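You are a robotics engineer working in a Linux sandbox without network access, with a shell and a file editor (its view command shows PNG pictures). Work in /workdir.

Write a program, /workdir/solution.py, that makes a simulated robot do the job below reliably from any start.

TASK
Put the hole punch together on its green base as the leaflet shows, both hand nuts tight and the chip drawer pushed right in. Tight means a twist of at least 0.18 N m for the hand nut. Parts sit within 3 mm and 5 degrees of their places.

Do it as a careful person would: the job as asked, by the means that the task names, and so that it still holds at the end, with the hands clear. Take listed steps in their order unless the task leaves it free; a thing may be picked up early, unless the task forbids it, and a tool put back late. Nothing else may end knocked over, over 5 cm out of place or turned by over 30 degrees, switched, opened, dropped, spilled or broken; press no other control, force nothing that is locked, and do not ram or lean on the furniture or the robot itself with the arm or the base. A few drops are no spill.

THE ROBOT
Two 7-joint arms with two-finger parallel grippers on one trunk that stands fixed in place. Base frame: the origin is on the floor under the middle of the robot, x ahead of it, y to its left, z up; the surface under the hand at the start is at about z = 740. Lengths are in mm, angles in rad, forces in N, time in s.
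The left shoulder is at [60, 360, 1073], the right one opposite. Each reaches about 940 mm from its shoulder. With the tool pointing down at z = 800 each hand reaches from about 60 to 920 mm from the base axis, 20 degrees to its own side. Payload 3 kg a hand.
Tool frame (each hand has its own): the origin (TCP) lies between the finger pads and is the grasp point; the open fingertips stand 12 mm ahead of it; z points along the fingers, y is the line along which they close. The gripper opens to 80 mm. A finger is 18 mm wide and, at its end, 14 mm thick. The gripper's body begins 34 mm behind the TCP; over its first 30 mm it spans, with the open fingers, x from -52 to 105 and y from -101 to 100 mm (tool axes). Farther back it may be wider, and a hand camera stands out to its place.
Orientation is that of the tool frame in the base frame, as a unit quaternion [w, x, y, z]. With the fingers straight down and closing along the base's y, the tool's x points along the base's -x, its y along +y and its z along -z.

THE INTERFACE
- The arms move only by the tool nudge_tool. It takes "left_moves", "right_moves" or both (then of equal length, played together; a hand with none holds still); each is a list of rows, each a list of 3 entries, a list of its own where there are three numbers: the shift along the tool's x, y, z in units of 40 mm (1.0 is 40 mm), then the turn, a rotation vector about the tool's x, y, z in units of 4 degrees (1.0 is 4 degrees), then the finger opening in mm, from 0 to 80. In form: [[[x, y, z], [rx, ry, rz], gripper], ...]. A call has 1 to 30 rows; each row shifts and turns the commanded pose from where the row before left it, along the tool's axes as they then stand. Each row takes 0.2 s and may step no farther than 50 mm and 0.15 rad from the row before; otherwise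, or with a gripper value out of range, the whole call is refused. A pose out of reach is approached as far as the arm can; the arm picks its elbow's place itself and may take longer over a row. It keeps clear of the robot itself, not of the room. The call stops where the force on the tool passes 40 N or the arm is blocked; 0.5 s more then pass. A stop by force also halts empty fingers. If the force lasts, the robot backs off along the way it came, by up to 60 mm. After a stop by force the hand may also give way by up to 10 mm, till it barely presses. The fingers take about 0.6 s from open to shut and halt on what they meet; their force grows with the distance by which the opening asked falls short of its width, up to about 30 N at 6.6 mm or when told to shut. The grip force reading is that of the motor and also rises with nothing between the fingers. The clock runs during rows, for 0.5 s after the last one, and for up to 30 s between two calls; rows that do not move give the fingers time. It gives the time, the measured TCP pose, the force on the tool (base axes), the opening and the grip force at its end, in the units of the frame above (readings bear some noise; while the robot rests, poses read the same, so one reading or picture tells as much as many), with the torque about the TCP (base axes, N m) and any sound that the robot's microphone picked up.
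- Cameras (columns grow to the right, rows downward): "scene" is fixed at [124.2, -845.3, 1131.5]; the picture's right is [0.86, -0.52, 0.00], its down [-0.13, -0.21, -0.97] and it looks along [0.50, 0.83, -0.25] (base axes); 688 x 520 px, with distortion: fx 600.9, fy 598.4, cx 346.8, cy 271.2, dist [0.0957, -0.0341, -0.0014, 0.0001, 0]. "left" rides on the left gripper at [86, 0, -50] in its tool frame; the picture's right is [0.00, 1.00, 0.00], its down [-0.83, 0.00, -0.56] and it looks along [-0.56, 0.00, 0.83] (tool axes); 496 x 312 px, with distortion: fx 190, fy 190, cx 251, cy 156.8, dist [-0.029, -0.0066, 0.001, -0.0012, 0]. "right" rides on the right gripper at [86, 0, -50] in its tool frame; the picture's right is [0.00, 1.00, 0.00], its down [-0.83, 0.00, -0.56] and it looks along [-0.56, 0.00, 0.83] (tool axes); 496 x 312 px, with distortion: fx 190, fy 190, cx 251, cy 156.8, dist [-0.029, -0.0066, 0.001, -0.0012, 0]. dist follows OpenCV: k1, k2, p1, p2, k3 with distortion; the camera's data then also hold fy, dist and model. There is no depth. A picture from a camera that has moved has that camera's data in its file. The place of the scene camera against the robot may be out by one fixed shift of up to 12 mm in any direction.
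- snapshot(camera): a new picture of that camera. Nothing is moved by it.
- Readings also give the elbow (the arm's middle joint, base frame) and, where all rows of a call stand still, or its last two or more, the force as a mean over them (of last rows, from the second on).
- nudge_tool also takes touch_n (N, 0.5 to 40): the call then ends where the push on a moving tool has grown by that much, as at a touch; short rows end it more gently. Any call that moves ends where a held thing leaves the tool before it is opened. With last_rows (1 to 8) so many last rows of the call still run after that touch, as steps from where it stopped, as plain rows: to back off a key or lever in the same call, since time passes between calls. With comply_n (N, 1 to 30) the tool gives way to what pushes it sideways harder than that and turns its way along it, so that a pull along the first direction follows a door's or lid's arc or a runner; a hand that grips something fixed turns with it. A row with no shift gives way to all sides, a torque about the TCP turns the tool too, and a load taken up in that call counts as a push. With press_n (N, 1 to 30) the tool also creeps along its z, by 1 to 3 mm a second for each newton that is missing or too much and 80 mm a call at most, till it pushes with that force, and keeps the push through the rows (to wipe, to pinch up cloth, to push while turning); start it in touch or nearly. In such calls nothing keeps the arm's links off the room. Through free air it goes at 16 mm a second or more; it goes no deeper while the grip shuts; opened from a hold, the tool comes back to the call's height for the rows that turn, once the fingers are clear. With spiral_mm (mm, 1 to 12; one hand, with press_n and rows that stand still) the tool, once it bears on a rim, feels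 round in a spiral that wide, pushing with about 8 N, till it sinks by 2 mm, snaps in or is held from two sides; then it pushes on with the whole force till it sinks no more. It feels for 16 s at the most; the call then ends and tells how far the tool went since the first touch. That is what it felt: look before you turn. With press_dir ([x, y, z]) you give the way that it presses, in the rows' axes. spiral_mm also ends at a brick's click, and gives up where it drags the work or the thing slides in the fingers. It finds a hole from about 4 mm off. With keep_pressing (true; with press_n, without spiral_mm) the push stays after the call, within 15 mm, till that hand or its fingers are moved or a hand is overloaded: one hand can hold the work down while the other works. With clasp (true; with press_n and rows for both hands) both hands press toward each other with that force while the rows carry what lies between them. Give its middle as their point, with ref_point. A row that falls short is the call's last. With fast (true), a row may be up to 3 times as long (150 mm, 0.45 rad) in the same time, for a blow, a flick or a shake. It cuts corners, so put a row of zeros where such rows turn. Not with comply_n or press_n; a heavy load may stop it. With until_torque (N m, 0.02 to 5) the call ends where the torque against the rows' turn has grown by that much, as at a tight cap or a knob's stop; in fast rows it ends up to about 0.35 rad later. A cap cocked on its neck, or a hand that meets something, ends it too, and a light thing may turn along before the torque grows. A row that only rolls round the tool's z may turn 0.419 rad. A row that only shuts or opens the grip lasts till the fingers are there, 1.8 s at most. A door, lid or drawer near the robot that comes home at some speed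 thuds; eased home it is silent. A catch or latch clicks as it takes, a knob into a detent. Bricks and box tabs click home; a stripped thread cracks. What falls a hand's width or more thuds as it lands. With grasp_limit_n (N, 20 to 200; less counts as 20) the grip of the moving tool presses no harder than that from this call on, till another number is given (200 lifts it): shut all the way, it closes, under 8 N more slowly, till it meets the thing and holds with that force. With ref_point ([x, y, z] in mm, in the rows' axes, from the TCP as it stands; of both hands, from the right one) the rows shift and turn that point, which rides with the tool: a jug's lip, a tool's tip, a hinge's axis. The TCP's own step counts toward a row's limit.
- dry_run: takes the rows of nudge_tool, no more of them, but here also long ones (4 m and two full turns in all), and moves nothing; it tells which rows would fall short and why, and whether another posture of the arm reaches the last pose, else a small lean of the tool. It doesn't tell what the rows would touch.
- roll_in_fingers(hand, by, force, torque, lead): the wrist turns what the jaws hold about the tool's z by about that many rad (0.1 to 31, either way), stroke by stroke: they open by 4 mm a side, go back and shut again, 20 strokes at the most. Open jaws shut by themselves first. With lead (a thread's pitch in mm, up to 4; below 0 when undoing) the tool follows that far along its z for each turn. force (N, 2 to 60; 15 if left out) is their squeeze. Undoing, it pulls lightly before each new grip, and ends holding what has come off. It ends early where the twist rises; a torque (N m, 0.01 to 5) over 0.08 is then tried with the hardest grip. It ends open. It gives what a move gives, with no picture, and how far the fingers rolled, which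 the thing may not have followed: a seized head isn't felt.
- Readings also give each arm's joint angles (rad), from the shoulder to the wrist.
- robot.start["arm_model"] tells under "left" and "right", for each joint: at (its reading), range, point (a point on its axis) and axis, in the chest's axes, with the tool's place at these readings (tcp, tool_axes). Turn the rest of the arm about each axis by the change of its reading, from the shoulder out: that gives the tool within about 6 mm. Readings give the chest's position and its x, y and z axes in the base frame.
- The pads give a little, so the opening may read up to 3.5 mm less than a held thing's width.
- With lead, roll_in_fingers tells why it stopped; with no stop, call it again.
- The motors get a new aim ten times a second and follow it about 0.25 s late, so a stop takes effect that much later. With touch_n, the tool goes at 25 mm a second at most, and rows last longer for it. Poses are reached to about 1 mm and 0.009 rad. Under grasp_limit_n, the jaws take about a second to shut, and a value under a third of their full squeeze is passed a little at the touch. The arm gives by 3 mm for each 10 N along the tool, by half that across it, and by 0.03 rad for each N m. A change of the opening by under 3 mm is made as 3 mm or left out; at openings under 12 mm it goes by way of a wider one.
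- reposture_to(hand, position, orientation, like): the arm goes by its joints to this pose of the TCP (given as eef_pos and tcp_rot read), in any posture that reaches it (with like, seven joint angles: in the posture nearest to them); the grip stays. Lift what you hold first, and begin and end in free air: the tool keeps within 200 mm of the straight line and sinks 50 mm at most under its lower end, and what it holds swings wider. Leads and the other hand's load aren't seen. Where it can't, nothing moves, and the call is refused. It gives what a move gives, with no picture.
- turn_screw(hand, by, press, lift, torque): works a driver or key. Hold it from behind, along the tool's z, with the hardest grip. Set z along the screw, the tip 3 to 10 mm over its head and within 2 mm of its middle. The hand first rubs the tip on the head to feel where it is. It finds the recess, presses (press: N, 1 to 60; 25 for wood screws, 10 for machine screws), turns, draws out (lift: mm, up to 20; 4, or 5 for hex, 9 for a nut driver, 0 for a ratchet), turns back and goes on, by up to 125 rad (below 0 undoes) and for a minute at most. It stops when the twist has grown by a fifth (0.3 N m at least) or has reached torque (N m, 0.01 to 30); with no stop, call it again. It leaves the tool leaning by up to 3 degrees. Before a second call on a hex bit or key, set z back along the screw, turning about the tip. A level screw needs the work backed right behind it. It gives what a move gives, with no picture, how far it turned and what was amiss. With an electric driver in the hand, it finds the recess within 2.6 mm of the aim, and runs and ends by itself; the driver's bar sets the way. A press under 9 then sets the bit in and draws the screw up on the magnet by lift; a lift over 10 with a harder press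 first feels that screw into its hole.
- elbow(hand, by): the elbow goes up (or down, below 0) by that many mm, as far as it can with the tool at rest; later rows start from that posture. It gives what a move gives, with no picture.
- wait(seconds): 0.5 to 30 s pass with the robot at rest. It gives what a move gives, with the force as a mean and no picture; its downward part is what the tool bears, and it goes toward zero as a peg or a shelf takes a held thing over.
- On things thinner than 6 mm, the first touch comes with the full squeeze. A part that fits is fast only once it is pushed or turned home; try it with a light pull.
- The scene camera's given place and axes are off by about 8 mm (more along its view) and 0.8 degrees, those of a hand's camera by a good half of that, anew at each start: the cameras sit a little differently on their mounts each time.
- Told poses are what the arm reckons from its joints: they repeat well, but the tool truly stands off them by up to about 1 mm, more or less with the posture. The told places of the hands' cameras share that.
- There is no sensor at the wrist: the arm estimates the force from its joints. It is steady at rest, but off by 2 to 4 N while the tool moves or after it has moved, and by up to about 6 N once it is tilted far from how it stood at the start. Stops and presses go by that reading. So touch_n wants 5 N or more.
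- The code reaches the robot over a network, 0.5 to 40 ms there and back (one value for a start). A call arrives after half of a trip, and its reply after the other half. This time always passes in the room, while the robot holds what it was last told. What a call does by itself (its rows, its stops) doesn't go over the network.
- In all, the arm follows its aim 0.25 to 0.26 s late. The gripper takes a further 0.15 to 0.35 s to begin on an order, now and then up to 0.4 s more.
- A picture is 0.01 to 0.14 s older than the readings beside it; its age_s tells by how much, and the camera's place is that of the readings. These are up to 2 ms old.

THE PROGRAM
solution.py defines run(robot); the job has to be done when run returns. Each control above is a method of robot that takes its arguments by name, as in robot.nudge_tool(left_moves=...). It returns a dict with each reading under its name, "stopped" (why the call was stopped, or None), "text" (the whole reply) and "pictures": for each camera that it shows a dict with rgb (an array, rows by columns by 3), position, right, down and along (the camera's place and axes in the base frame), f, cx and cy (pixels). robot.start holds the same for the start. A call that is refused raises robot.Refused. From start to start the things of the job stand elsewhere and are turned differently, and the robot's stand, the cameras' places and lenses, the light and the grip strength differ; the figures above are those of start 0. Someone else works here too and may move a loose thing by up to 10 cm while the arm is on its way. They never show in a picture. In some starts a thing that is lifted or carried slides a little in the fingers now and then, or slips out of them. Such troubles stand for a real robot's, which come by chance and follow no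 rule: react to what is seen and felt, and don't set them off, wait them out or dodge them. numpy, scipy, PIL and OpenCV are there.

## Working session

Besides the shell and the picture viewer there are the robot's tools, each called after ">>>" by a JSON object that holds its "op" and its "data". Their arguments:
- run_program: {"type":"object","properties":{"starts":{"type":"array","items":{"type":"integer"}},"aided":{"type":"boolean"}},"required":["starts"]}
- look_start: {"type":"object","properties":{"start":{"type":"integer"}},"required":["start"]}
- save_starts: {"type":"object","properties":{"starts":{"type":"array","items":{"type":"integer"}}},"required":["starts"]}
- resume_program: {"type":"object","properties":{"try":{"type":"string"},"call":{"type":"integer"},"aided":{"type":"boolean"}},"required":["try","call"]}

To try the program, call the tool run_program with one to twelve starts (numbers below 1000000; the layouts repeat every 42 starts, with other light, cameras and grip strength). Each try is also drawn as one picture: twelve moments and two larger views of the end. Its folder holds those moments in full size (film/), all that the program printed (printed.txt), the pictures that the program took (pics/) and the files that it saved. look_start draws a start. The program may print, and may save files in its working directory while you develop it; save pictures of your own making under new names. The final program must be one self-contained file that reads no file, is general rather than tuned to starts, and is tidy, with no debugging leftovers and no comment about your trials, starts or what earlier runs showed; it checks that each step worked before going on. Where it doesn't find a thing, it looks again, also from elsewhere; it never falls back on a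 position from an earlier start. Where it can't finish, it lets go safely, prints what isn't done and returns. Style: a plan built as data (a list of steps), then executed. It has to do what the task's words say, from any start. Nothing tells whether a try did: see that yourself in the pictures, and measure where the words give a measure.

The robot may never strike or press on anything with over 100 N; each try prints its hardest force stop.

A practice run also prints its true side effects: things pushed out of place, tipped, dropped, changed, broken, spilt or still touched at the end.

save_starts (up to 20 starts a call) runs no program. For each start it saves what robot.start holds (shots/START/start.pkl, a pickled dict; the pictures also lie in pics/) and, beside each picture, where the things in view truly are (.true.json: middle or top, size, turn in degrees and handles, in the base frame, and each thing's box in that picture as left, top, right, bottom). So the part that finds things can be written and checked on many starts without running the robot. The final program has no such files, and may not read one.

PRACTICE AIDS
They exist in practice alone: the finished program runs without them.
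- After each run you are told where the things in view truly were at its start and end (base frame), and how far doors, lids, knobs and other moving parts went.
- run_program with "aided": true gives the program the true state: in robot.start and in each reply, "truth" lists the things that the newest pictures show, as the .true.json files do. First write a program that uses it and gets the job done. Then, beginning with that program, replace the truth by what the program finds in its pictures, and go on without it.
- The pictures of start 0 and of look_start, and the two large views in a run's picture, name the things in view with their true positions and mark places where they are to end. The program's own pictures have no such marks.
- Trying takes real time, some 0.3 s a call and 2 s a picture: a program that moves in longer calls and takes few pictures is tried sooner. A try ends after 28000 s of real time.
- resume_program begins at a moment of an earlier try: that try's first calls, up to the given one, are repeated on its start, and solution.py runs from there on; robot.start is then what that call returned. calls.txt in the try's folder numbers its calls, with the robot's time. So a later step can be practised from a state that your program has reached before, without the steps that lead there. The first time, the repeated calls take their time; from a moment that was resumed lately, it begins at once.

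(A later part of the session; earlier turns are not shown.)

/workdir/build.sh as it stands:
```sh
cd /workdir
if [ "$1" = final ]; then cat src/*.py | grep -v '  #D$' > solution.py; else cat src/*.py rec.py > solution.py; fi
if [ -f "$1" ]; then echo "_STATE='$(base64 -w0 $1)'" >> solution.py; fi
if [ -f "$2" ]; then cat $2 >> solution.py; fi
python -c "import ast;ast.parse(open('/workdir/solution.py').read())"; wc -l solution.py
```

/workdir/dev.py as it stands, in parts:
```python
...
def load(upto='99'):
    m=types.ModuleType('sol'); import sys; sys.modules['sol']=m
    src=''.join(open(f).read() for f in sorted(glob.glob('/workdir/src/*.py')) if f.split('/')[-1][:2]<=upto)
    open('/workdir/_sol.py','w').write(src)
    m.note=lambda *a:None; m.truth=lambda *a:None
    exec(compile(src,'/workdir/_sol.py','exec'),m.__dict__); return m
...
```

View /workdir/runs/054_start211/film.png

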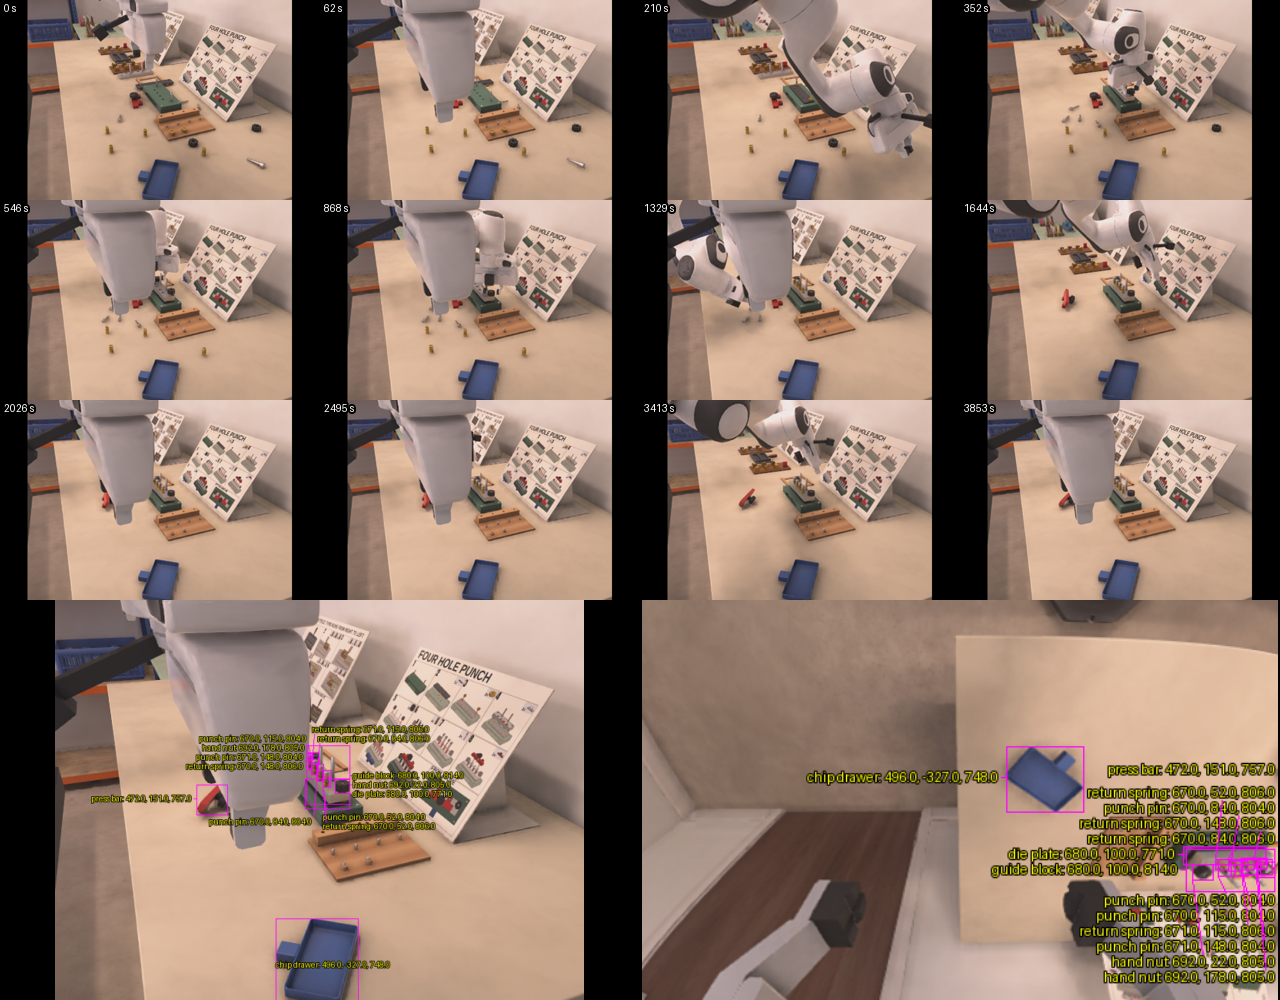

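```bash
cd /workdir; ls runs/054_start211 runs/054_start211/film; ls runs/054_start211/pics | wc -l; ls runs/054_start211/pics | head -5; head -5 runs/054_start211/calls.txt | cut -c1-300; for s in 211 215 219; do echo == $s; grep -n -i -E "limit|left the tool|blocked" runs/054_start$s/calls.txt | cut -c1-250; done
```

```text
runs/054_start211:
calls.txt
film
film.png
pics
printed.txt
solution.py

runs/054_start211/film:
00_0s.png
01_62s.png
02_210s.png
03_352s.png
04_546s.png
05_868s.png
06_1329s.png
07_1644s.png
08_2026s.png
09_2495s.png
10_3413s.png
11_3853s.png
1148
000_left.json
000_left.png
000_right.json
000_right.png
000_scene.json
1 0.0 s snapshot
2 0.1 s snapshot
3 4.2 s nudge_tool
4 7.8 s nudge_tool
5 7.8 s snapshot
== 211
== 215
== 219
```

```bash
cd /workdir && awk '{print $2,$1}' runs/054_start211/calls.txt | awk '$1>1300 && $1<1700' | head -3; grep -c roll_in runs/054_start211/calls.txt; grep -n roll_in runs/054_start211/calls.txt | sed -n '1p;$p'; ls runs/054_start211/pics | grep png | sed -n '1,400p' | tr '\n' ' ' | cut -c1-1500; cat runs/054_start211/pics/100_*.json | head -c 1200; grep snapshot runs/054_start211/calls.txt | awk '{printf "%d:%s@%d ", NR,$1,$2}' | cut -c1500-4200
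```

```text
1301.0 516
1301.9 517
1303.0 518
31
235:235 502.0 s roll_in_fingers
424:424 1130.0 s roll_in_fingers
000_left.png 000_right.png 000_scene.png 001_left.png 002_right.png 006_right.png 008_right.png 011_right.png 013_right.png 016_right.png 018_right.png 021_right.png 023_right.png 027_left.png 030_left.png 032_left.png 035_left.png 037_left.png 040_left.png 042_left.png 045_left.png 055_left.png 057_left.png 065_left.png 067_left.png 073_left.png 077_right.png 084_right.png 086_right.png 091_right.png 095_left.png 1001_right.png 1004_right.png 1006_right.png 1008_right.png 1010_right.png 1012_right.png 1014_right.png 1017_left.png 1019_left.png 1021_left.png 1023_left.png 1025_left.png 1027_left.png 1029_left.png 102_left.png 1032_right.png 1034_right.png 1036_right.png 1038_right.png 1040_right.png 1042_right.png 1044_right.png 1046_right.png 1049_left.png 104_left.png 1051_left.png 1053_left.png 1055_left.png 1057_left.png 1059_left.png 1062_left.png 1065_right.png 1067_right.png 1069_right.png 1071_right.png 1073_right.png 1075_right.png 1077_right.png 1079_right.png 1082_left.png 1084_left.png 1086_left.png 1088_left.png 1090_left.png 1092_left.png 1094_left.png 1097_right.png 1099_right.png 109_left.png 1101_right.png 1103_right.png 1105_right.png 1107_right.png 1109_right.png 1111_right.png 1114_left.png 1116_left.png 1118_left.png 1121_left.png 1123_left.png 1125_left.png 1127_left.png 1130_right.png 1132_right.png 1134_right.png 1136_right.png 1138_right.png 113_right.png 1140_right.png 1142_right.png 1144_right.png 1147_left.png 1149_left.png 1151_left.png 1153_left.
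53@1601 134:655@1605 135:657@1610 136:659@1614 137:661@1618 138:663@1621 139:666@1632 140:668@1635 141:670@1639 142:672@1643 143:674@1647 144:676@1652 145:678@1654 146:680@1658 147:683@1667 148:685@1669 149:687@1674 150:689@1678 151:691@1682 152:693@1686 153:695@1690 154:699@1704 155:705@1716 156:707@1720 157:709@1727 158:712@1737 159:714@1740 160:716@1744 161:718@1748 162:720@1752 163:722@1757 164:724@1759 165:726@1763 166:729@1771 167:731@1774 168:733@1778 169:735@1782 170:737@1786 171:739@1791 172:741@1794 173:744@1806 174:746@1809 175:748@1813 176:750@1817 177:752@1821 178:754@1826 179:756@1829 180:758@1832 181:761@1840 182:763@1843 183:765@1847 184:767@1851 185:769@1855 186:771@1860 187:773@1863 188:775@1870 189:780@1877 190:782@1881 191:784@1887 192:787@1898 193:789@1901 194:791@1905 195:793@1909 196:795@1913 197:797@1918 198:799@1920 199:801@1924 200:804@1932 201:806@1935 202:808@1939 203:812@1948 204:814@1953 205:816@1957 206:820@1965 207:823@1977 208:825@1980 209:827@1984 210:829@1988 211:831@1992 212:833@1997 213:835@1999 214:837@2003 215:840@2011 216:842@2013 217:844@2017 218:846@2022 219:848@2026 220:850@2030 221:852@2034 222:855@2045 223:857@2048 224:859@2052 225:861@2056 226:863@2060 227:865@2065 228:867@2067 229:869@2071 230:872@2080 231:874@2083 232:876@2087 233:880@2097 234:882@2101 235:884@2105 236:888@2113 237:891@2129 238:897@2144 239:899@2148 240:901@2154 241:904@2165 242:906@2167 243:908@2171 244:910@2176 245:912@2180 246:914@2184 247:916@2187 248:918@2191 249:921@2199 250:923@2202 251:927@2211 252:929@2215 253:931@2219 254:933@2224 255:935@2227 256:938@2240 257:940@2242 258:942@2246 259:944@2251 260:946@2255 261:948@2259 262:950@2262 263:952@2266 264:955@2274 265:957@2276 266:959@2280 267:961@2285 268:963@2289 269:965@2293 270:967@2297 271:970@2308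 272:972@2311 273:974@2315 274:976@2319 275:978@2323 276:980@2328 277:982@2331 278:984@2334 279:987@2343 280:989@2346 281:991@2350 282:993@2354 283:995@2358 284:997@2363 285:999@2366 286:1002@2379 287:1004@2382 288:1006@2386 289:1008@2391 290:1010@2395 291:1012@2399 292:1014@2402 293:1016@2405 294:1019@2414 295:1021@2417 296:1023@2421 297:1025@2425 298:1027@2429 299:1029@2434 300:1031@2437 301:1034@2450 302:1036@2452 303:1038@2456 304:1040@2461 305:1042@2465 306:1044@2469 307:1046@2472 308:1048@2476 309:1051@2484 310:1053@2486 311:1055@2491 312:1057@2495 313:1059@2499 314:1061@2503 315:1063@2507 316:1066@2518 317:1068@2521 318:1070@2525 319:1072@2529 320:1074@2533 321:1076@2538 322:1078@2541 323:1080@2544 324:1083@2553 325:1085@2556 326:1087@2560 327:1089@2564 328:1091@2568 329:1093@2572 330:1095@2576 331:1098@2590 332:1104@2603 333:1106@2607 334:1108@2614 335:1111@2625 336:1113@2627 337cat: 'runs/054_start211/pics/100_*.json': No such file or directory
```

```bash
cd /workdir && python - <<'E'
import cv2,glob,numpy as np
rows=[]
for s in (215,219):
    fs=sorted(glob.glob(f'runs/054_start{s}/pics/*.png'))
    fs=[f for f in fs if 'scene' not in f]
    im=[cv2.imread(f) for f in fs[-9:]]
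    sel=[im[0],im[2],im[-1]]
    film=cv2.imread(sorted(glob.glob(f'runs/054_start{s}/film/*.png'))[-2])
    rows.append(np.hstack(sel))
    print(fs[-9:])
cv2.imwrite('v/a.png',np.vstack(rows))
E
```

```text
['runs/054_start215/pics/528_left.png', 'runs/054_start215/pics/530_left.png', 'runs/054_start215/pics/534_left.png', 'runs/054_start215/pics/540_left.png', 'runs/054_start215/pics/542_left.png', 'runs/054_start215/pics/546_left.png', 'runs/054_start215/pics/549_right.png', 'runs/054_start215/pics/560_right.png', 'runs/054_start215/pics/565_right.png']
['runs/054_start219/pics/525_left.png', 'runs/054_start219/pics/527_left.png', 'runs/054_start219/pics/532_left.png', 'runs/054_start219/pics/538_left.png', 'runs/054_start219/pics/540_left.png', 'runs/054_start219/pics/545_left.png', 'runs/054_start219/pics/549_right.png', 'runs/054_start219/pics/559_right.png', 'runs/054_start219/pics/565_right.png']
```

View /workdir/v/a.png

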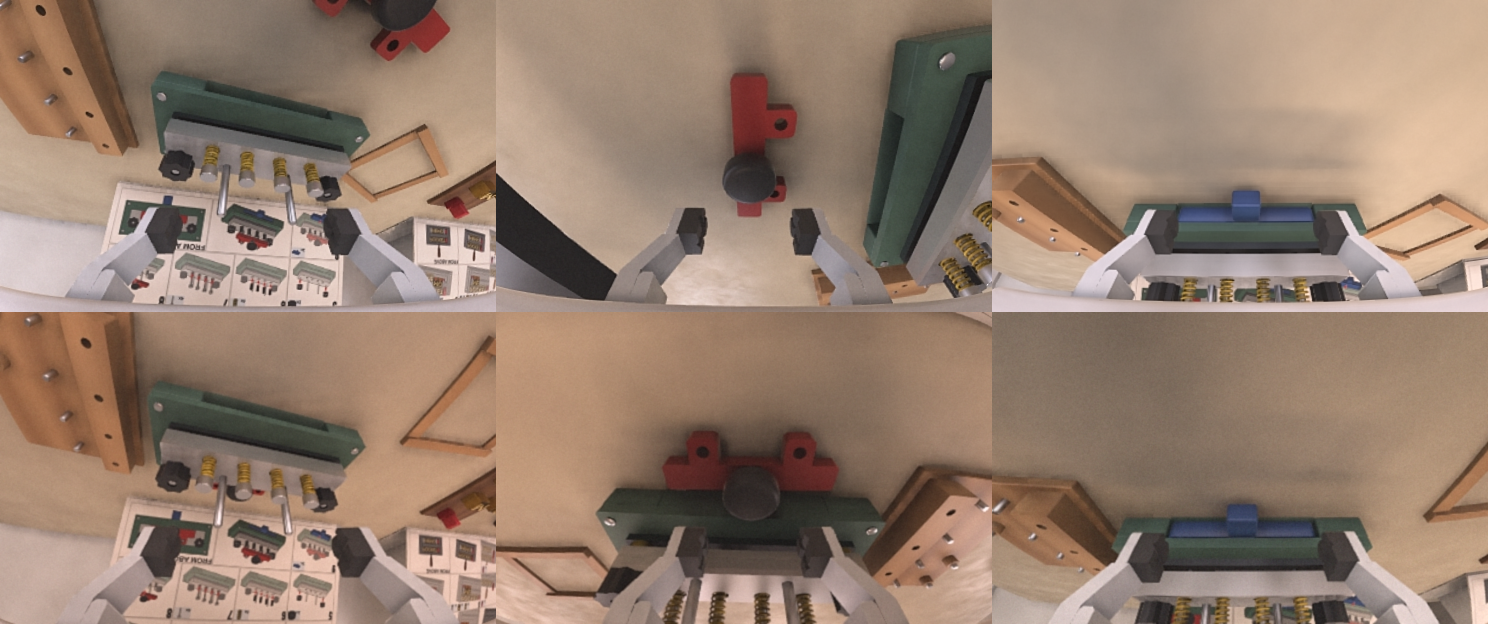

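```bash
cd /workdir && sed -n '225,430p' runs/054_start211/calls.txt | awk '{printf "%s@%d:%s ", $1,$2,substr($4,1,2)}' | cut -c1-2500; echo; ls runs/054_start211/pics | grep png | sort -n | awk -F_ '$1>560 && $1<700' | tr '\n' ' '
```

```text
225@474:nu 226@477:nu 227@479:nu 228@482:nu 229@483:nu 230@486:nu 231@488:nu 232@491:nu 233@494:nu 234@494:nu 235@502:ro 236@503:nu 237@504:nu 238@511:ro 239@512:nu 240@513:nu 241@528:ro 242@529:nu 243@530:nu 244@546:ro 245@547:nu 246@548:nu 247@565:ro 248@566:nu 249@567:nu 250@582:ro 251@583:nu 252@584:nu 253@600:ro 254@602:nu 255@603:nu 256@616:ro 257@617:nu 258@619:nu 259@619:sn 260@621:nu 261@621:sn 262@623:nu 263@624:nu 264@627:nu 265@629:nu 266@631:nu 267@633:nu 268@636:nu 269@638:nu 270@641:nu 271@644:nu 272@646:nu 273@649:nu 274@652:nu 275@654:nu 276@656:nu 277@658:nu 278@660:nu 279@663:nu 280@666:nu 281@667:nu 282@670:nu 283@672:nu 284@674:nu 285@677:nu 286@679:nu 287@681:nu 288@683:nu 289@685:nu 290@688:nu 291@690:nu 292@693:nu 293@695:nu 294@697:nu 295@699:nu 296@702:nu 297@703:nu 298@706:nu 299@708:nu 300@710:nu 301@712:nu 302@715:nu 303@717:nu 304@719:nu 305@721:nu 306@724:nu 307@726:nu 308@727:nu 309@734:ro 310@736:nu 311@737:nu 312@744:ro 313@746:nu 314@747:nu 315@755:ro 316@756:nu 317@757:nu 318@773:ro 319@774:nu 320@775:nu 321@783:ro 322@785:nu 323@786:nu 324@793:ro 325@794:nu 326@795:nu 327@810:ro 328@812:nu 329@812:nu 330@821:ro 331@822:nu 332@823:nu 333@839:ro 334@841:nu 335@841:nu 336@857:ro 337@858:nu 338@859:nu 339@867:ro 340@869:nu 341@870:nu 342@878:ro 343@879:nu 344@880:nu 345@892:ro 346@893:nu 347@894:nu 348@902:ro 349@903:nu 350@904:nu 351@916:ro 352@917:nu 353@918:nu 354@926:ro 355@927:nu 356@929:nu 357@930:nu 358@930:sn 359@932:nu 360@933:nu 361@936:nu 362@938:nu 363@940:nu 364@942:nu 365@945:nu 366@946:nu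 367@949:nu 368@951:nu 369@953:nu 370@956:nu 371@958:nu 372@961:nu 373@963:nu 374@965:nu 375@967:nu 376@969:nu 377@972:nu 378@974:nu 379@977:nu 380@979:nu 381@981:nu 382@983:nu 383@985:nu 384@988:nu 385@990:nu 386@993:nu 387@995:nu 388@997:nu 389@1000:nu 390@1002:nu 391@1005:nu 392@1006:nu 393@1009:nu 394@1011:nu 395@1014:nu 396@1016:nu 397@1019:nu 398@1021:nu 399@1023:nu 400@1026:nu 401@1028:nu 402@1031:nu 403@1033:nu 404@1035:nu 405@1036:nu 406@1052:ro 407@1053:nu 408@1054:nu 409@1063:ro 410@1064:nu 411@1065:nu 412@1073:ro 413@1075:nu 414@1076:nu 415@1083:ro 416@1085:nu 417@1085:nu 418@1101:ro 419@1102:nu 420@1103:nu 421@1115:ro 422@1117:nu 423@1118:nu 424@1130:ro 425@1131:nu 426@1132:nu 427@1132:sn 428@1138:nu 429@1138:sn 430@1139:nu 

561_right.png 570_right.png 573_left.png 575_left.png 578_left.png 588_left.png 590_left.png 592_left.png 594_left.png 604_left.png 606_left.png 608_left.png 610_left.png 620_left.png 622_left.png 624_left.png 626_left.png 628_left.png 630_left.png 632_left.png 634_left.png 636_left.png 644_left.png 646_left.png 648_left.png 651_left.png 653_left.png 656_right.png 658_right.png 660_right.png 662_right.png 664_right.png 666_right.png 668_right.png 670_right.png 673_left.png 675_left.png 677_left.png 679_left.png 681_left.png 683_left.png 685_left.png 689_right.png 691_right.png 693_right.png 695_right.png 697_right.png 699_right.png 
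```

```bash
cd /workdir && python - <<'E'
import cv2,numpy as np
n=['610_left','620_left','626_left','628_left','630_left','636_left','644_left','646_left','648_left']
im=[cv2.imread(f'runs/054_start211/pics/{k}.png') for k in n]
for k,i in zip(n,im): cv2.putText(i,k,(5,15),0,0.5,(255,255,255),1)
cv2.imwrite('v/a.png',np.vstack([np.hstack(im[i:i+3]) for i in (0,3,6)]))
E
sed -n '555,625p' runs/054_start211/calls.txt | awk '{printf "%s@%d:%s ", $1,$2,substr($4,1,2)}'
```

```text
555@1387:nu 556@1387:sn 557@1398:nu 558@1398:sn 559@1399:nu 560@1401:nu 561@1402:nu 562@1403:nu 563@1409:nu 564@1412:nu 565@1413:nu 566@1414:nu 567@1414:sn 568@1417:nu 569@1417:sn 570@1420:nu 571@1420:sn 572@1422:nu 573@1422:sn 574@1426:nu 575@1426:sn 576@1433:nu 577@1433:sn 578@1440:nu 579@1440:sn 580@1443:nu 581@1443:sn 582@1450:nu 583@1450:sn 584@1452:nu 585@1453:nu 586@1455:nu 587@1456:nu 588@1457:nu 589@1458:nu 590@1461:nu 591@1461:sn 592@1465:nu 593@1465:sn 594@1471:nu 595@1471:sn 596@1477:nu 597@1477:sn 598@1480:nu 599@1480:sn 600@1489:nu 601@1495:nu 602@1495:sn 603@1498:nu 604@1498:sn 605@1502:nu 606@1502:sn 607@1506:nu 608@1506:sn 609@1511:nu 610@1511:sn 611@1515:nu 612@1515:sn 613@1518:nu 614@1518:sn 615@1521:nu 616@1521:sn 617@1526:nu 618@1530:nu 619@1530:sn 620@1532:nu 621@1532:sn 622@1536:nu 623@1536:sn 624@1541:nu 625@1541:sn 
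```

View /workdir/v/a.png

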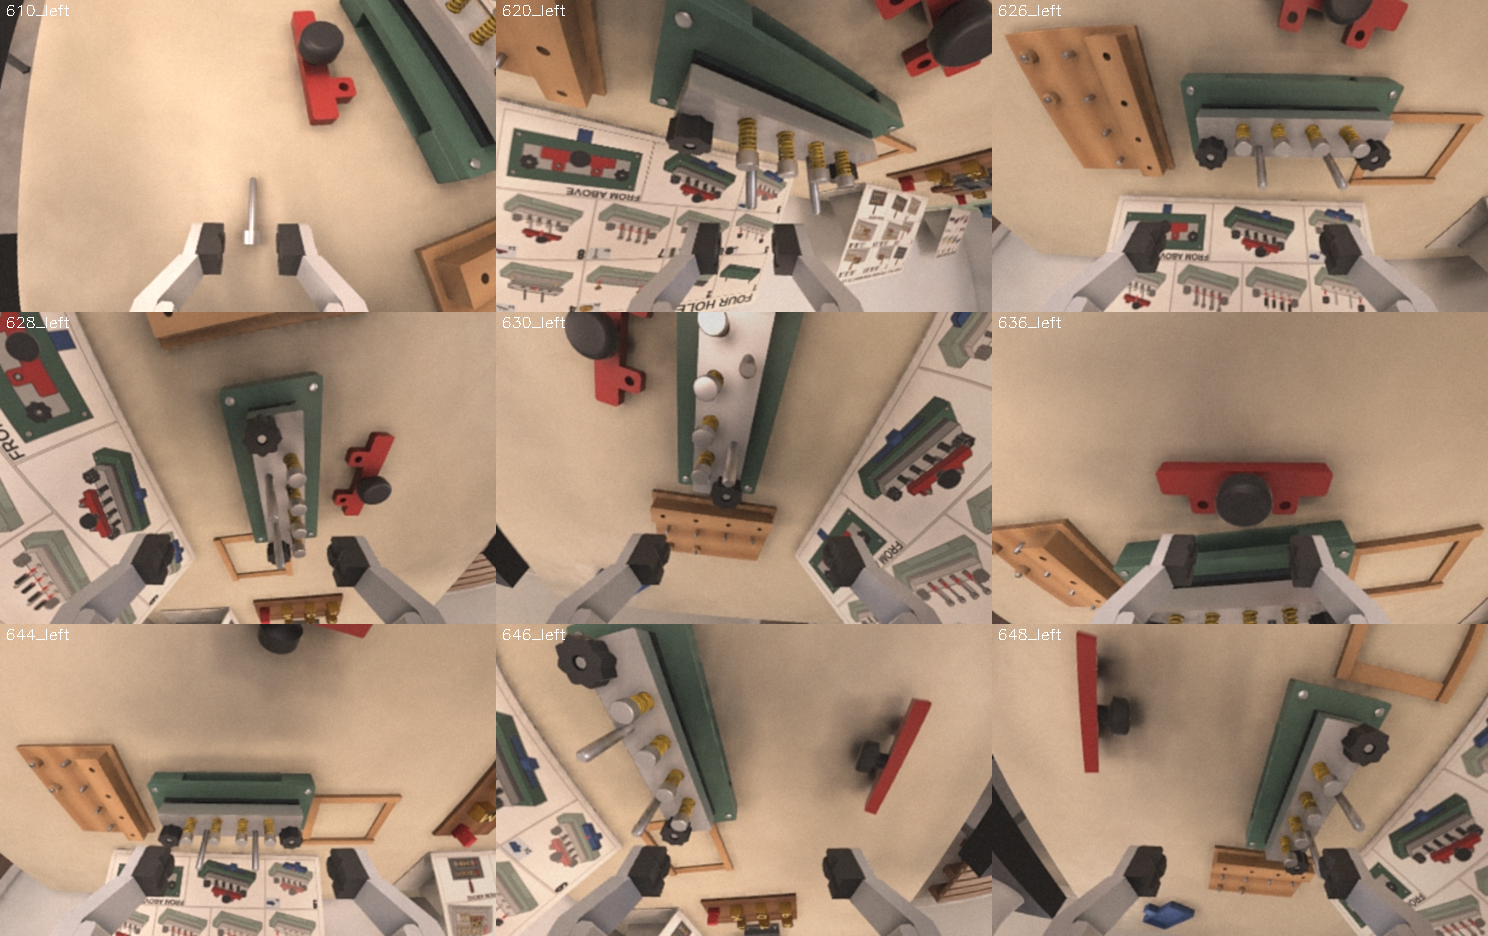

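```bash
cd /workdir && cp -r src src_bak16
sh build.sh
```

```text
2108 solution.py
```

>>> {"op": "run_program", "data": {"starts": [211,215,219], "aided": true}}

```text
start 211: the program ran to its end; ended at 1266 s after 561 calls; force stops 0; side effects: none; picture: runs/055_start211/film.png
truly, at the start (base frame, mm): die plate middle [708.0, 247.0, 751.0], turned 1.0 degrees; guide block middle [665.0, 410.0, 775.0], turned -178.0 degrees; brass spacer middle [614.0, -161.0, 758.0], turned -90.0 degrees; brass spacer middle [658.0, -161.0, 758.0], turned -90.0 degrees; return spring middle [420.0, -64.0, 753.0], turned -170.0 degrees; punch pin middle [482.0, 13.0, 745.0], turned -14.0 degrees; return spring middle [412.0, -168.0, 753.0], turned -26.0 degrees; punch pin middle [777.0, -366.0, 745.0], turned 24.0 degrees; return spring middle [661.0, -284.0, 753.0], turned 166.0 degrees; punch pin middle [757.0, 40.0, 745.0], turned -85.0 degrees; return spring middle [533.0, -126.0, 753.0], turned -3.0 degrees; punch pin middle [795.0, -19.0, 745.0], turned -25.0 degrees; press bar middle [577.0, 127.0, 759.0], turned -100.0 degrees; chip drawer middle [496.0, -327.0, 748.0], turned -126.0 degrees; hand nut middle [657.0, -228.0, 748.0], turned -113.0 degrees; hand nut middle [895.0, -233.0, 748.0], turned -149.0 degrees
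truly, at the end (base frame, mm): die plate middle [680.0, 100.0, 771.0], turned -90.0 degrees; guide block middle [680.0, 100.0, 814.0], turned -90.0 degrees; return spring middle [671.0, 84.0, 806.0], turned 168.0 degrees; punch pin middle [670.0, 148.0, 803.0], turned 15.0 degrees; return spring middle [671.0, 148.0, 806.0], turned 23.0 degrees; punch pin middle [670.0, 52.0, 803.0], turned -165.0 degrees; return spring middle [670.0, 116.0, 806.0], turned 156.0 degrees; punch pin middle [670.0, 116.0, 803.0], turned 150.0 degrees; return spring middle [670.0, 52.0, 806.0], turned 42.0 degrees; punch pin middle [670.0, 84.0, 803.0], turned 10.0 degrees; press bar middle [677.0, 100.0, 847.0], turned -90.0 degrees; chip drawer middle [658.0, 99.0, 750.0], turned -90.0 degrees; hand nut middle [692.0, 22.0, 805.0], turned -92.0 degrees; hand nut middle [692.0, 178.0, 805.0], turned -120.0 degrees; brass letter middle [638.0, 495.0, 760.0], turned 2.0 degrees; type galley middle [665.0, 525.0, 744.0], turned -90.0 degrees

start 215: the program ran to its end; ended at 1233 s after 544 calls; force stops 0; side effects: none; picture: runs/055_start215/film.png
truly, at the start (base frame, mm): die plate middle [689.0, 235.0, 751.0], turned -28.0 degrees; guide block middle [484.0, 269.0, 775.0], turned -146.0 degrees; brass spacer middle [600.0, -218.0, 758.0], turned -87.0 degrees; brass spacer middle [644.0, -215.0, 758.0], turned -87.0 degrees; return spring middle [505.0, -55.0, 753.0], turned -23.0 degrees; punch pin middle [522.0, -260.0, 745.0], turned -21.0 degrees; return spring middle [624.0, -60.0, 753.0], turned 167.0 degrees; punch pin middle [764.0, 36.0, 745.0], turned 5.0 degrees; return spring middle [790.0, 50.0, 753.0], turned 55.0 degrees; punch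 pin middle [792.0, -85.0, 745.0], turned 137.0 degrees; return spring middle [732.0, 146.0, 753.0], turned 59.0 degrees; punch pin middle [805.0, -185.0, 745.0], turned -30.0 degrees; press bar middle [539.0, 98.0, 759.0], turned -103.0 degrees; chip drawer middle [542.0, -409.0, 748.0], turned 9.0 degrees; hand nut middle [717.0, -332.0, 748.0], turned 114.0 degrees; hand nut middle [809.0, -285.0, 748.0], turned -57.0 degrees
truly, at the end (base frame, mm): die plate middle [680.0, 50.0, 771.0], turned -90.0 degrees; guide block middle [680.0, 50.0, 814.0], turned -90.0 degrees; return spring middle [669.0, 34.0, 806.0], turned -23.0 degrees; punch pin middle [670.0, 98.0, 803.0], turned 62.0 degrees; return spring middle [671.0, 3.0, 806.0], turned -27.0 degrees; punch pin middle [670.0, 34.0, 803.0], turned -166.0 degrees; return spring middle [670.0, 97.0, 806.0], turned -172.0 degrees; punch pin middle [670.0, 2.0, 803.0], turned 177.0 degrees; return spring middle [670.0, 66.0, 806.0], turned 111.0 degrees; punch pin middle [670.0, 66.0, 803.0], turned 121.0 degrees; press bar middle [676.0, 50.0, 847.0], turned -90.0 degrees; chip drawer middle [658.0, 49.0, 750.0], turned -90.0 degrees; hand nut middle [692.0, 128.0, 805.0], turned -23.0 degrees; hand nut middle [692.0, -28.0, 805.0], turned -61.0 degrees; brass letter middle [585.0, 445.0, 760.0], turned -90.0 degrees; brass letter middle [638.0, 505.0, 760.0], turned -87.0 degrees

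start 219: the program ran to its end; ended at 1180 s after 517 calls; force stops 0; side effects: none; picture: runs/055_start219/film.png
truly, at the start (base frame, mm): die plate middle [571.0, 242.0, 751.0], turned 8.0 degrees; guide block middle [725.0, 344.0, 775.0], turned -25.0 degrees; brass spacer middle [598.0, -187.0, 758.0], turned -94.0 degrees; brass spacer middle [642.0, -190.0, 758.0], turned -94.0 degrees; return spring middle [627.0, 5.0, 753.0], turned -158.0 degrees; punch pin middle [680.0, 170.0, 745.0], turned -114.0 degrees; return spring middle [533.0, -155.0, 753.0], turned -71.0 degrees; punch pin middle [438.0, -154.0, 745.0], turned 134.0 degrees; return spring middle [499.0, -238.0, 753.0], turned 83.0 degrees; punch pin middle [843.0, -305.0, 745.0], turned 81.0 degrees; return spring middle [869.0, -169.0, 753.0], turned -10.0 degrees; punch pin middle [780.0, 202.0, 745.0], turned -63.0 degrees; press bar middle [755.0, 47.0, 759.0], turned -88.0 degrees; chip drawer middle [662.0, -351.0, 748.0], turned 14.0 degrees; hand nut middle [588.0, -253.0, 748.0], turned -158.0 degrees; hand nut middle [800.0, -121.0, 748.0], turned -125.0 degrees
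truly, at the end (base frame, mm): die plate middle [680.0, 49.0, 771.0], turned -90.0 degrees; guide block middle [680.0, 49.0, 814.0], turned -90.0 degrees; brass spacer middle [692.0, 128.0, 776.0], turned -141.0 degrees; return spring middle [671.0, 33.0, 806.0], turned 67.0 degrees; return spring middle [670.0, 66.0, 806.0], turned -173.0 degrees; return spring middle [670.0, 1.0, 806.0], turned -33.0 degrees; punch pin middle [670.0, 98.0, 803.0], turned 103.0 degrees; return spring middle [670.0, 98.0, 806.0], turned 96.0 degrees; press bar middle [677.0, 50.0, 847.0], turned -90.0 degrees; chip drawer middle [658.0, 51.0, 750.0], turned -90.0 degrees; hand nut middle [692.0, -28.0, 805.0], turned -160.0 degrees; hand nut middle [692.0, 128.0, 805.0], turned -99.0 degrees; brass letter middle [585.0, 505.0, 760.0], turned -88.0 degrees; brass letter middle [585.0, 445.0, 760.0], turned -90.0 degrees; brass letter middle [638.0, 505.0, 760.0], turned -87.0 degrees; brass letter middle [638.0, 445.0, 760.0], turned 2.0 degrees
```

```bash
cd /workdir; grep -E "twist|sits hand" runs/055_start211/notes.txt | cut -c1-110; grep -E "LOST|get rid" runs/055_*/notes.txt | cut -c1-120; python - <<'E'
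import glob,re,collections
cnt=collections.Counter()
for f in sorted(glob.glob('runs/0[45]*/notes.txt')):
    n=0; out=[]
    for l in open(f):
        if 'twist' in l:
            n+=1
            if l.split()[2]=='2': out.append(n); n=0
    if n: out.append(-n)
    for o in out: cnt[o]+=1
    if out and (max(out)>7 or min(out)<0): print(f,out)
print(sorted(cnt.items()))
E
```

```text
148   sits hand nut 0.31 [692.2  20.7 812.8] [ 0.2 -0.9  0.8] tilt 0
164   sits hand nut 0.18 [692.3 178.  811.7] [ 0.3  0.3 -0.3] tilt 1
215   twist 0 65 
218   twist 0 65 
221   twist 0 66 
224   twist 1 24 the twist at the wrist rose to the torque asked for
227   twist 2 25 the twist at the wrist rose to the torque asked for
230   sits hand nut 0.23 [692.7 178.4 804.4] [ 0.7  0.7 -0.6] tilt 0
280   twist 0 66 
283   twist 0 65 
286   twist 0 65 
289   twist 0 73 
292   twist 0 65 
295   twist 0 65 
298   twist 0 66 
301   twist 0 65 
304   twist 1 0 the twist at the wrist rose to the torque asked for
307   twist 2 35 the twist at the wrist rose to the torque asked for
310   sits hand nut 0.21 [691.4  21.9 805.3] [-0.5  0.2  0.3] tilt 0
runs/055_start211/notes.txt:357 LOST spring [ 479.7 -109.5  873.3] 0.0 stopped in row 9 (right hand): the held thing lef
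runs/055_start211/notes.txt:409 get rid
runs/055_start211/notes.txt:411 LOST spring [512.1 -70.1 779.6] 0.0 stopped in row 22 (right hand): the held thing left 
runs/055_start215/notes.txt:99 LOST pin [764.   36.8 798. ] 0.0 stopped in row 1 (left hand): the held thing left the to
runs/055_start215/notes.txt:141 LOST guide block [556.9 187.1 847.1] 8.5 stopped in row 7 (left hand): the held thing le
runs/055_start215/notes.txt:515 get rid
runs/040_start158/notes.txt [6, 10]
runs/040_start159/notes.txt [-32]
runs/040_start163/notes.txt [9, 5]
runs/042_start159/notes.txt [-32]
runs/046_start169/notes.txt [-32]
runs/055_start211/notes.txt [5, 10]
[(-32, 3), (4, 41), (5, 78), (6, 3), (7, 1), (9, 1), (10, 2)]
```

```bash
cd /workdir && python - <<'E'
import pickle,numpy as np
L=pickle.load(open('/workdir/runs/055_start211/log.pkl','rb'))
t0=0
for i,(n,k,r) in enumerate(L):
    if n=='roll_in_fingers':
        s=k['hand']
        print(i,k['torque'],'dt %.0f'%(r['time']-t0),r[s+'_ft_torque'],r[s+'_wrist_force'],r[s+'_eef_pos'],[l for l in r['text'].split('\n') if 'roll' in l or 'stop' in l])
    t0=r.get('time',t0)
print([ (r.get('right_grip_force'),r.get('left_grip_force')) for n,k,r in L[200:204]])
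E
grep -E "stroke" runs/055_start211/notes.txt | tail -8
```

```text
215 0.35 dt 7 [0.0, -0.04, -0.03] [0.1, 0.3, -1.4] [691.7, 177.0, 815.6] ['fingers rolled: 1.134']
218 0.35 dt 7 [0.12, 0.07, -0.03] [0.2, -0.6, -0.6] [691.3, 177.4, 816.7] ['fingers rolled: 1.134']
221 0.35 dt 7 [0.06, 0.14, -0.05] [1.3, 0.1, -1.3] [691.5, 177.2, 816.0] ['fingers rolled: 1.134']
224 0.35 dt 13 [0.02, 0.14, 0.0] [0.4, 1.5, -0.7] [692.0, 177.0, 816.2] ['fingers rolled: 0.192', 'stopped: the twist at the wrist rose to the torque asked for']
227 0.35 dt 14 [0.07, 0.16, 0.01] [0.7, 1.0, -0.5] [692.1, 176.8, 816.3] ['fingers rolled: 0.384', 'stopped: the twist at the wrist rose to the torque asked for']
280 0.35 dt 7 [-0.03, 0.09, 0.04] [0.0, 0.2, -1.2] [691.8, 21.4, 815.9] ['fingers rolled: 1.134']
283 0.35 dt 7 [0.13, 0.09, -0.04] [0.9, 0.0, -1.6] [691.7, 21.2, 815.8] ['fingers rolled: 1.134']
286 0.35 dt 7 [0.05, -0.07, -0.07] [-0.1, 0.3, -2.8] [691.9, 21.5, 815.0] ['fingers rolled: 1.134']
289 0.35 dt 17 [0.05, 0.18, 0.14] [1.4, 0.7, -1.8] [691.7, 21.4, 816.0] ['fingers rolled: 1.134']
292 0.35 dt 7 [0.03, 0.0, -0.15] [-0.4, 1.0, -1.5] [691.7, 20.9, 817.0] ['fingers rolled: 1.134']
295 0.35 dt 8 [0.24, -0.02, 0.07] [0.1, -1.4, -2.2] [691.7, 21.3, 816.1] ['fingers rolled: 1.134']
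298 0.35 dt 8 [0.25, 0.02, -0.02] [0.3, -1.4, 0.6] [691.6, 21.4, 817.2] ['fingers rolled: 1.134']
301 0.35 dt 7 [0.08, 0.15, 0.01] [0.9, 0.4, -3.1] [691.4, 21.1, 816.9] ['fingers rolled: 1.134']
304 0.29 dt 12 [0.22, 0.31, 0.01] [1.3, -1.2, 0.8] [692.0, 21.3, 815.3] ['fingers rolled: 0.017', 'stopped: the twist at the wrist rose to the torque asked for']
307 0.29 dt 14 [-0.11, 0.25, -0.06] [2.4, 0.9, -1.5] [691.6, 20.6, 816.6] ['fingers rolled: 0.628', 'stopped: the twist at the wrist rose to the torque asked for']
[(0.2, 21.0), (0.1, 0.0), (0.1, 20.7), (0.0, 0.1)]
263   stroke 28.3 [-0.5  1.  -0.6] 0.02 
265   stroke 29.4 [ 0.4  3.5 -1.5] 0.07 
267   stroke 28.3 [ 1.1 -0.7  0.7] 0.03 
269   stroke 29.4 [0.  0.2 0.2] 0.01 
271   stroke 28.2 [ 0.6  3.6 -1.1] 0.02 
273   stroke 29.4 [ 3.9 -0.9 -1.1] 0.03 
275   stroke 28.2 [ 0.5 -0.3 -0.6] -0.13 
277   stroke 29.4 [-0.2  3.6 -1.2] 0.04 
```

```bash
cd /workdir && python - <<'E'
import glob,re,collections
cnt=collections.Counter()
for f in sorted(glob.glob('runs/0[345]*/notes.txt')):
    s=''
    for l in open(f):
        if '  twist' in l:
            s+=l.split()[2]
        elif s and 'sits hand' in l or 'UNFINISHED' in l or 'correction' in l:
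            if s: cnt[s]+=1
            s=''
for k,v in sorted(cnt.items()): print(k,v)
E
python - <<'E'
import re
L=[l.split() for l in open('/workdir/runs/054_start211/calls.txt')]
print([round(float(b[1])-float(a[1])) for a,b in zip(L,L[1:]) if b[3]=='roll_in_fingers'])
E
```

```text
0000000000000000 4
0000000012 1
0000012 1
0000100100101010 1
000012 7
0001000100000101 1
00010001012 1
000100012 1
0001001012 1
0001010100012 1
0001012 1
00012 118
0010000012 1
0012 66
1010000000000010 1
12 1
[7, 7, 15, 16, 16, 15, 16, 14, 7, 7, 8, 16, 9, 7, 16, 9, 16, 16, 8, 8, 12, 8, 12, 8, 16, 9, 8, 8, 15, 12, 12]
```

```bash
cd /workdir && cat rv.py && cat t30.py && cat ed.py && ls runs/055_start211/state_* | tr '\n' ' ' && grep STEP runs/055_start211/notes.txt && sed -n 1,200p x7.py | head -40
```

```text
from vis import *
import re,os
globals().update({k:v for k,v in S.__dict__.items() if k[0]!='_'})
class Run:
    def __init__(s,name,cal=True):
        s.d='runs/'+name; s.L=dev.readlog(s.d); r=R(); r.start=s.L[0][2]
        for side in SIDES:
            if side not in r.start['pictures']: r.start['pictures'][side]=next(x[2]['pictures'][x[1]['camera']] for x in s.L if x[0]=='snapshot')
        s.H={k:Hand(r,k) for k in SIDES}
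        for k,c in pickle.load(open(s.d+'/cal.pkl','rb')).items(): s.H[k].offset,s.H[k].mount,s.H[k].table_tint=c
        s.states=sorted(int(f[6:-4]) for f in os.listdir(s.d) if f.startswith('state_'))
        s.notes=[(int(l.split()[0]),l) for l in open(s.d+'/notes.txt') if l[0].isdigit()]
        if int(name[:3])<=31 and cal:
            for h in s.H.values(): h.offset,h.mount=np.eye(4),h.told_mount
            s.base=calibrate(s.job(34).base,[s.view(i) for i in range(3,35) if s.L[i][0]=='snapshot'])
    def view(s,i):
        while s.L[i][0]!='snapshot': i-=1
        c=s.L[i][1]['camera']; h=s.H[c]
        h.read(next(x[2] for x in s.L[i::-1] if c+'_width' in x[2]))
        return View(s.L[i][2]['pictures'][c],h)
    def job(s,i):
        st=pickle.load(open(s.d+'/state_%d.pkl'%max(n for n in s.states if n<=i),'rb')); j=Job(list(s.H.values()))
        for n,p,seated,so in st['things']:
            t=Thing(KIND.get(n) or StandIn(n,[Solid(*x) for x in so]),p); j.things.append(t)
            if seated: j.seated.append(t)
            if n=='base': j.base=t
        return j
    def true(s,i): return s.L[i][2].get('truth',[])
    def hovers(s,kind):
        out=[]
        for (n,l),(m,k) in zip(s.notes,s.notes[1:]):
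            if 'MOVE '+kind in l:
                m=next(m for m,k in s.notes if m>n and 'refit' in k)
                p=np.array(re.search(r'\[(.*?)\]',l)[1].split(),float); j=s.job(n)
                t=min([t for t in j.things if t.kind.name==kind],key=lambda t:np.linalg.norm(t.middle-p)); out.append((m,t,j.without(t)))
        return out
    def held(s,kind):
        """(call, estimated middle, truth) at each line-up's end"""
        out=[]; cur=None
        for (n,l),(m,k) in zip(s.notes,s.notes[1:]):
            if 'MOVE' in l: cur=l
            if 'TRUE' in l and 'insert' in k and 'MOVE '+kind in cur:
                a,b=re.findall(r'\[(.*?)\]',l)[:2]; out.append((n,np.array(b.split(),float),np.array(a.split(','),float),float(l.split()[-1])))
        return out
from rv import *
r=Run('051_start196'); j=r.job(365)
V=[r.view(i) for i in range(355,362) if r.L[i][0]=='snapshot']
f=[t for t in j.loose(PIN) if t.middle[2]>800][0]; known=j.without(f)
print(f.middle,f.tilt,apply(f.pose,np.array([[0,0,0],[0,0,49.]])))
for o in neighbours(f,known): print(o.kind.name,solids_of([o]).gaps(apply(f.pose,PIN.points)).min().round(1))
g=confirm(f,V,known); print(g.support,credit(g,known))
V2=[r.view(i) for i in range(362,366) if r.L[i][0]=='snapshot']; g2=confirm(f,V2,known); print('front views',g2.support)
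real=[t for t in r.job(345).loose(PIN) if abs(t.middle[0]-548)<9][0]
ims=[draw(v,[f],4,known,False,300) for v in V+V2[:1]]+[draw(v,[real],4,known,False,300) for v in V]
dev.tile(ims,4,'v/a.png')
def sub(p,*pairs):
    p='/workdir/src/'+[f for f in __import__('os').listdir('/workdir/src') if f.startswith(p)][0]
    s=open(p).read()
    for a,b in zip(pairs[::2],pairs[1::2]):
        assert s.count(a)==1,(p,a,s.count(a))
        s=s.replace(a,b)
    open(p,'w').write(s)
runs/055_start211/state_0.pkl runs/055_start211/state_114.pkl runs/055_start211/state_133.pkl runs/055_start211/state_148.pkl runs/055_start211/state_164.pkl runs/055_start211/state_310.pkl runs/055_start211/state_328.pkl runs/055_start211/state_34.pkl runs/055_start211/state_348.pkl runs/055_start211/state_373.pkl runs/055_start211/state_393.pkl runs/055_start211/state_424.pkl runs/055_start211/state_45.pkl runs/055_start211/state_454.pkl runs/055_start211/state_470.pkl runs/055_start211/state_490.pkl runs/055_start211/state_507.pkl runs/055_start211/state_527.pkl runs/055_start211/state_541.pkl runs/055_start211/state_554.pkl runs/055_start211/state_57.pkl runs/055_start211/state_70.pkl runs/055_start211/state_87.pkl 0 STEP find the base and the parts
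34 STEP lay the die plate over the studs
57 STEP drop a spacer on each stud
87 STEP move parts away that the punch would shut in
114 STEP set the guide block on the spacers
133 STEP start a hand nut on each stud
164 STEP turn both hand nuts tight
310 STEP stand a spring in each counterbore
454 STEP put a pin through each spring
527 STEP slip the press bar over the posts
541 STEP start the chip drawer in its slot
554 STEP push the chip drawer right in
def _run(robot):
    for c in ('right','left'):
        r=robot.snapshot(camera=c)
        print([ (t['centre'],t['yaw'],t['tilt']) for t in r.get('truth',[]) if 'nut' in t['name']])
```

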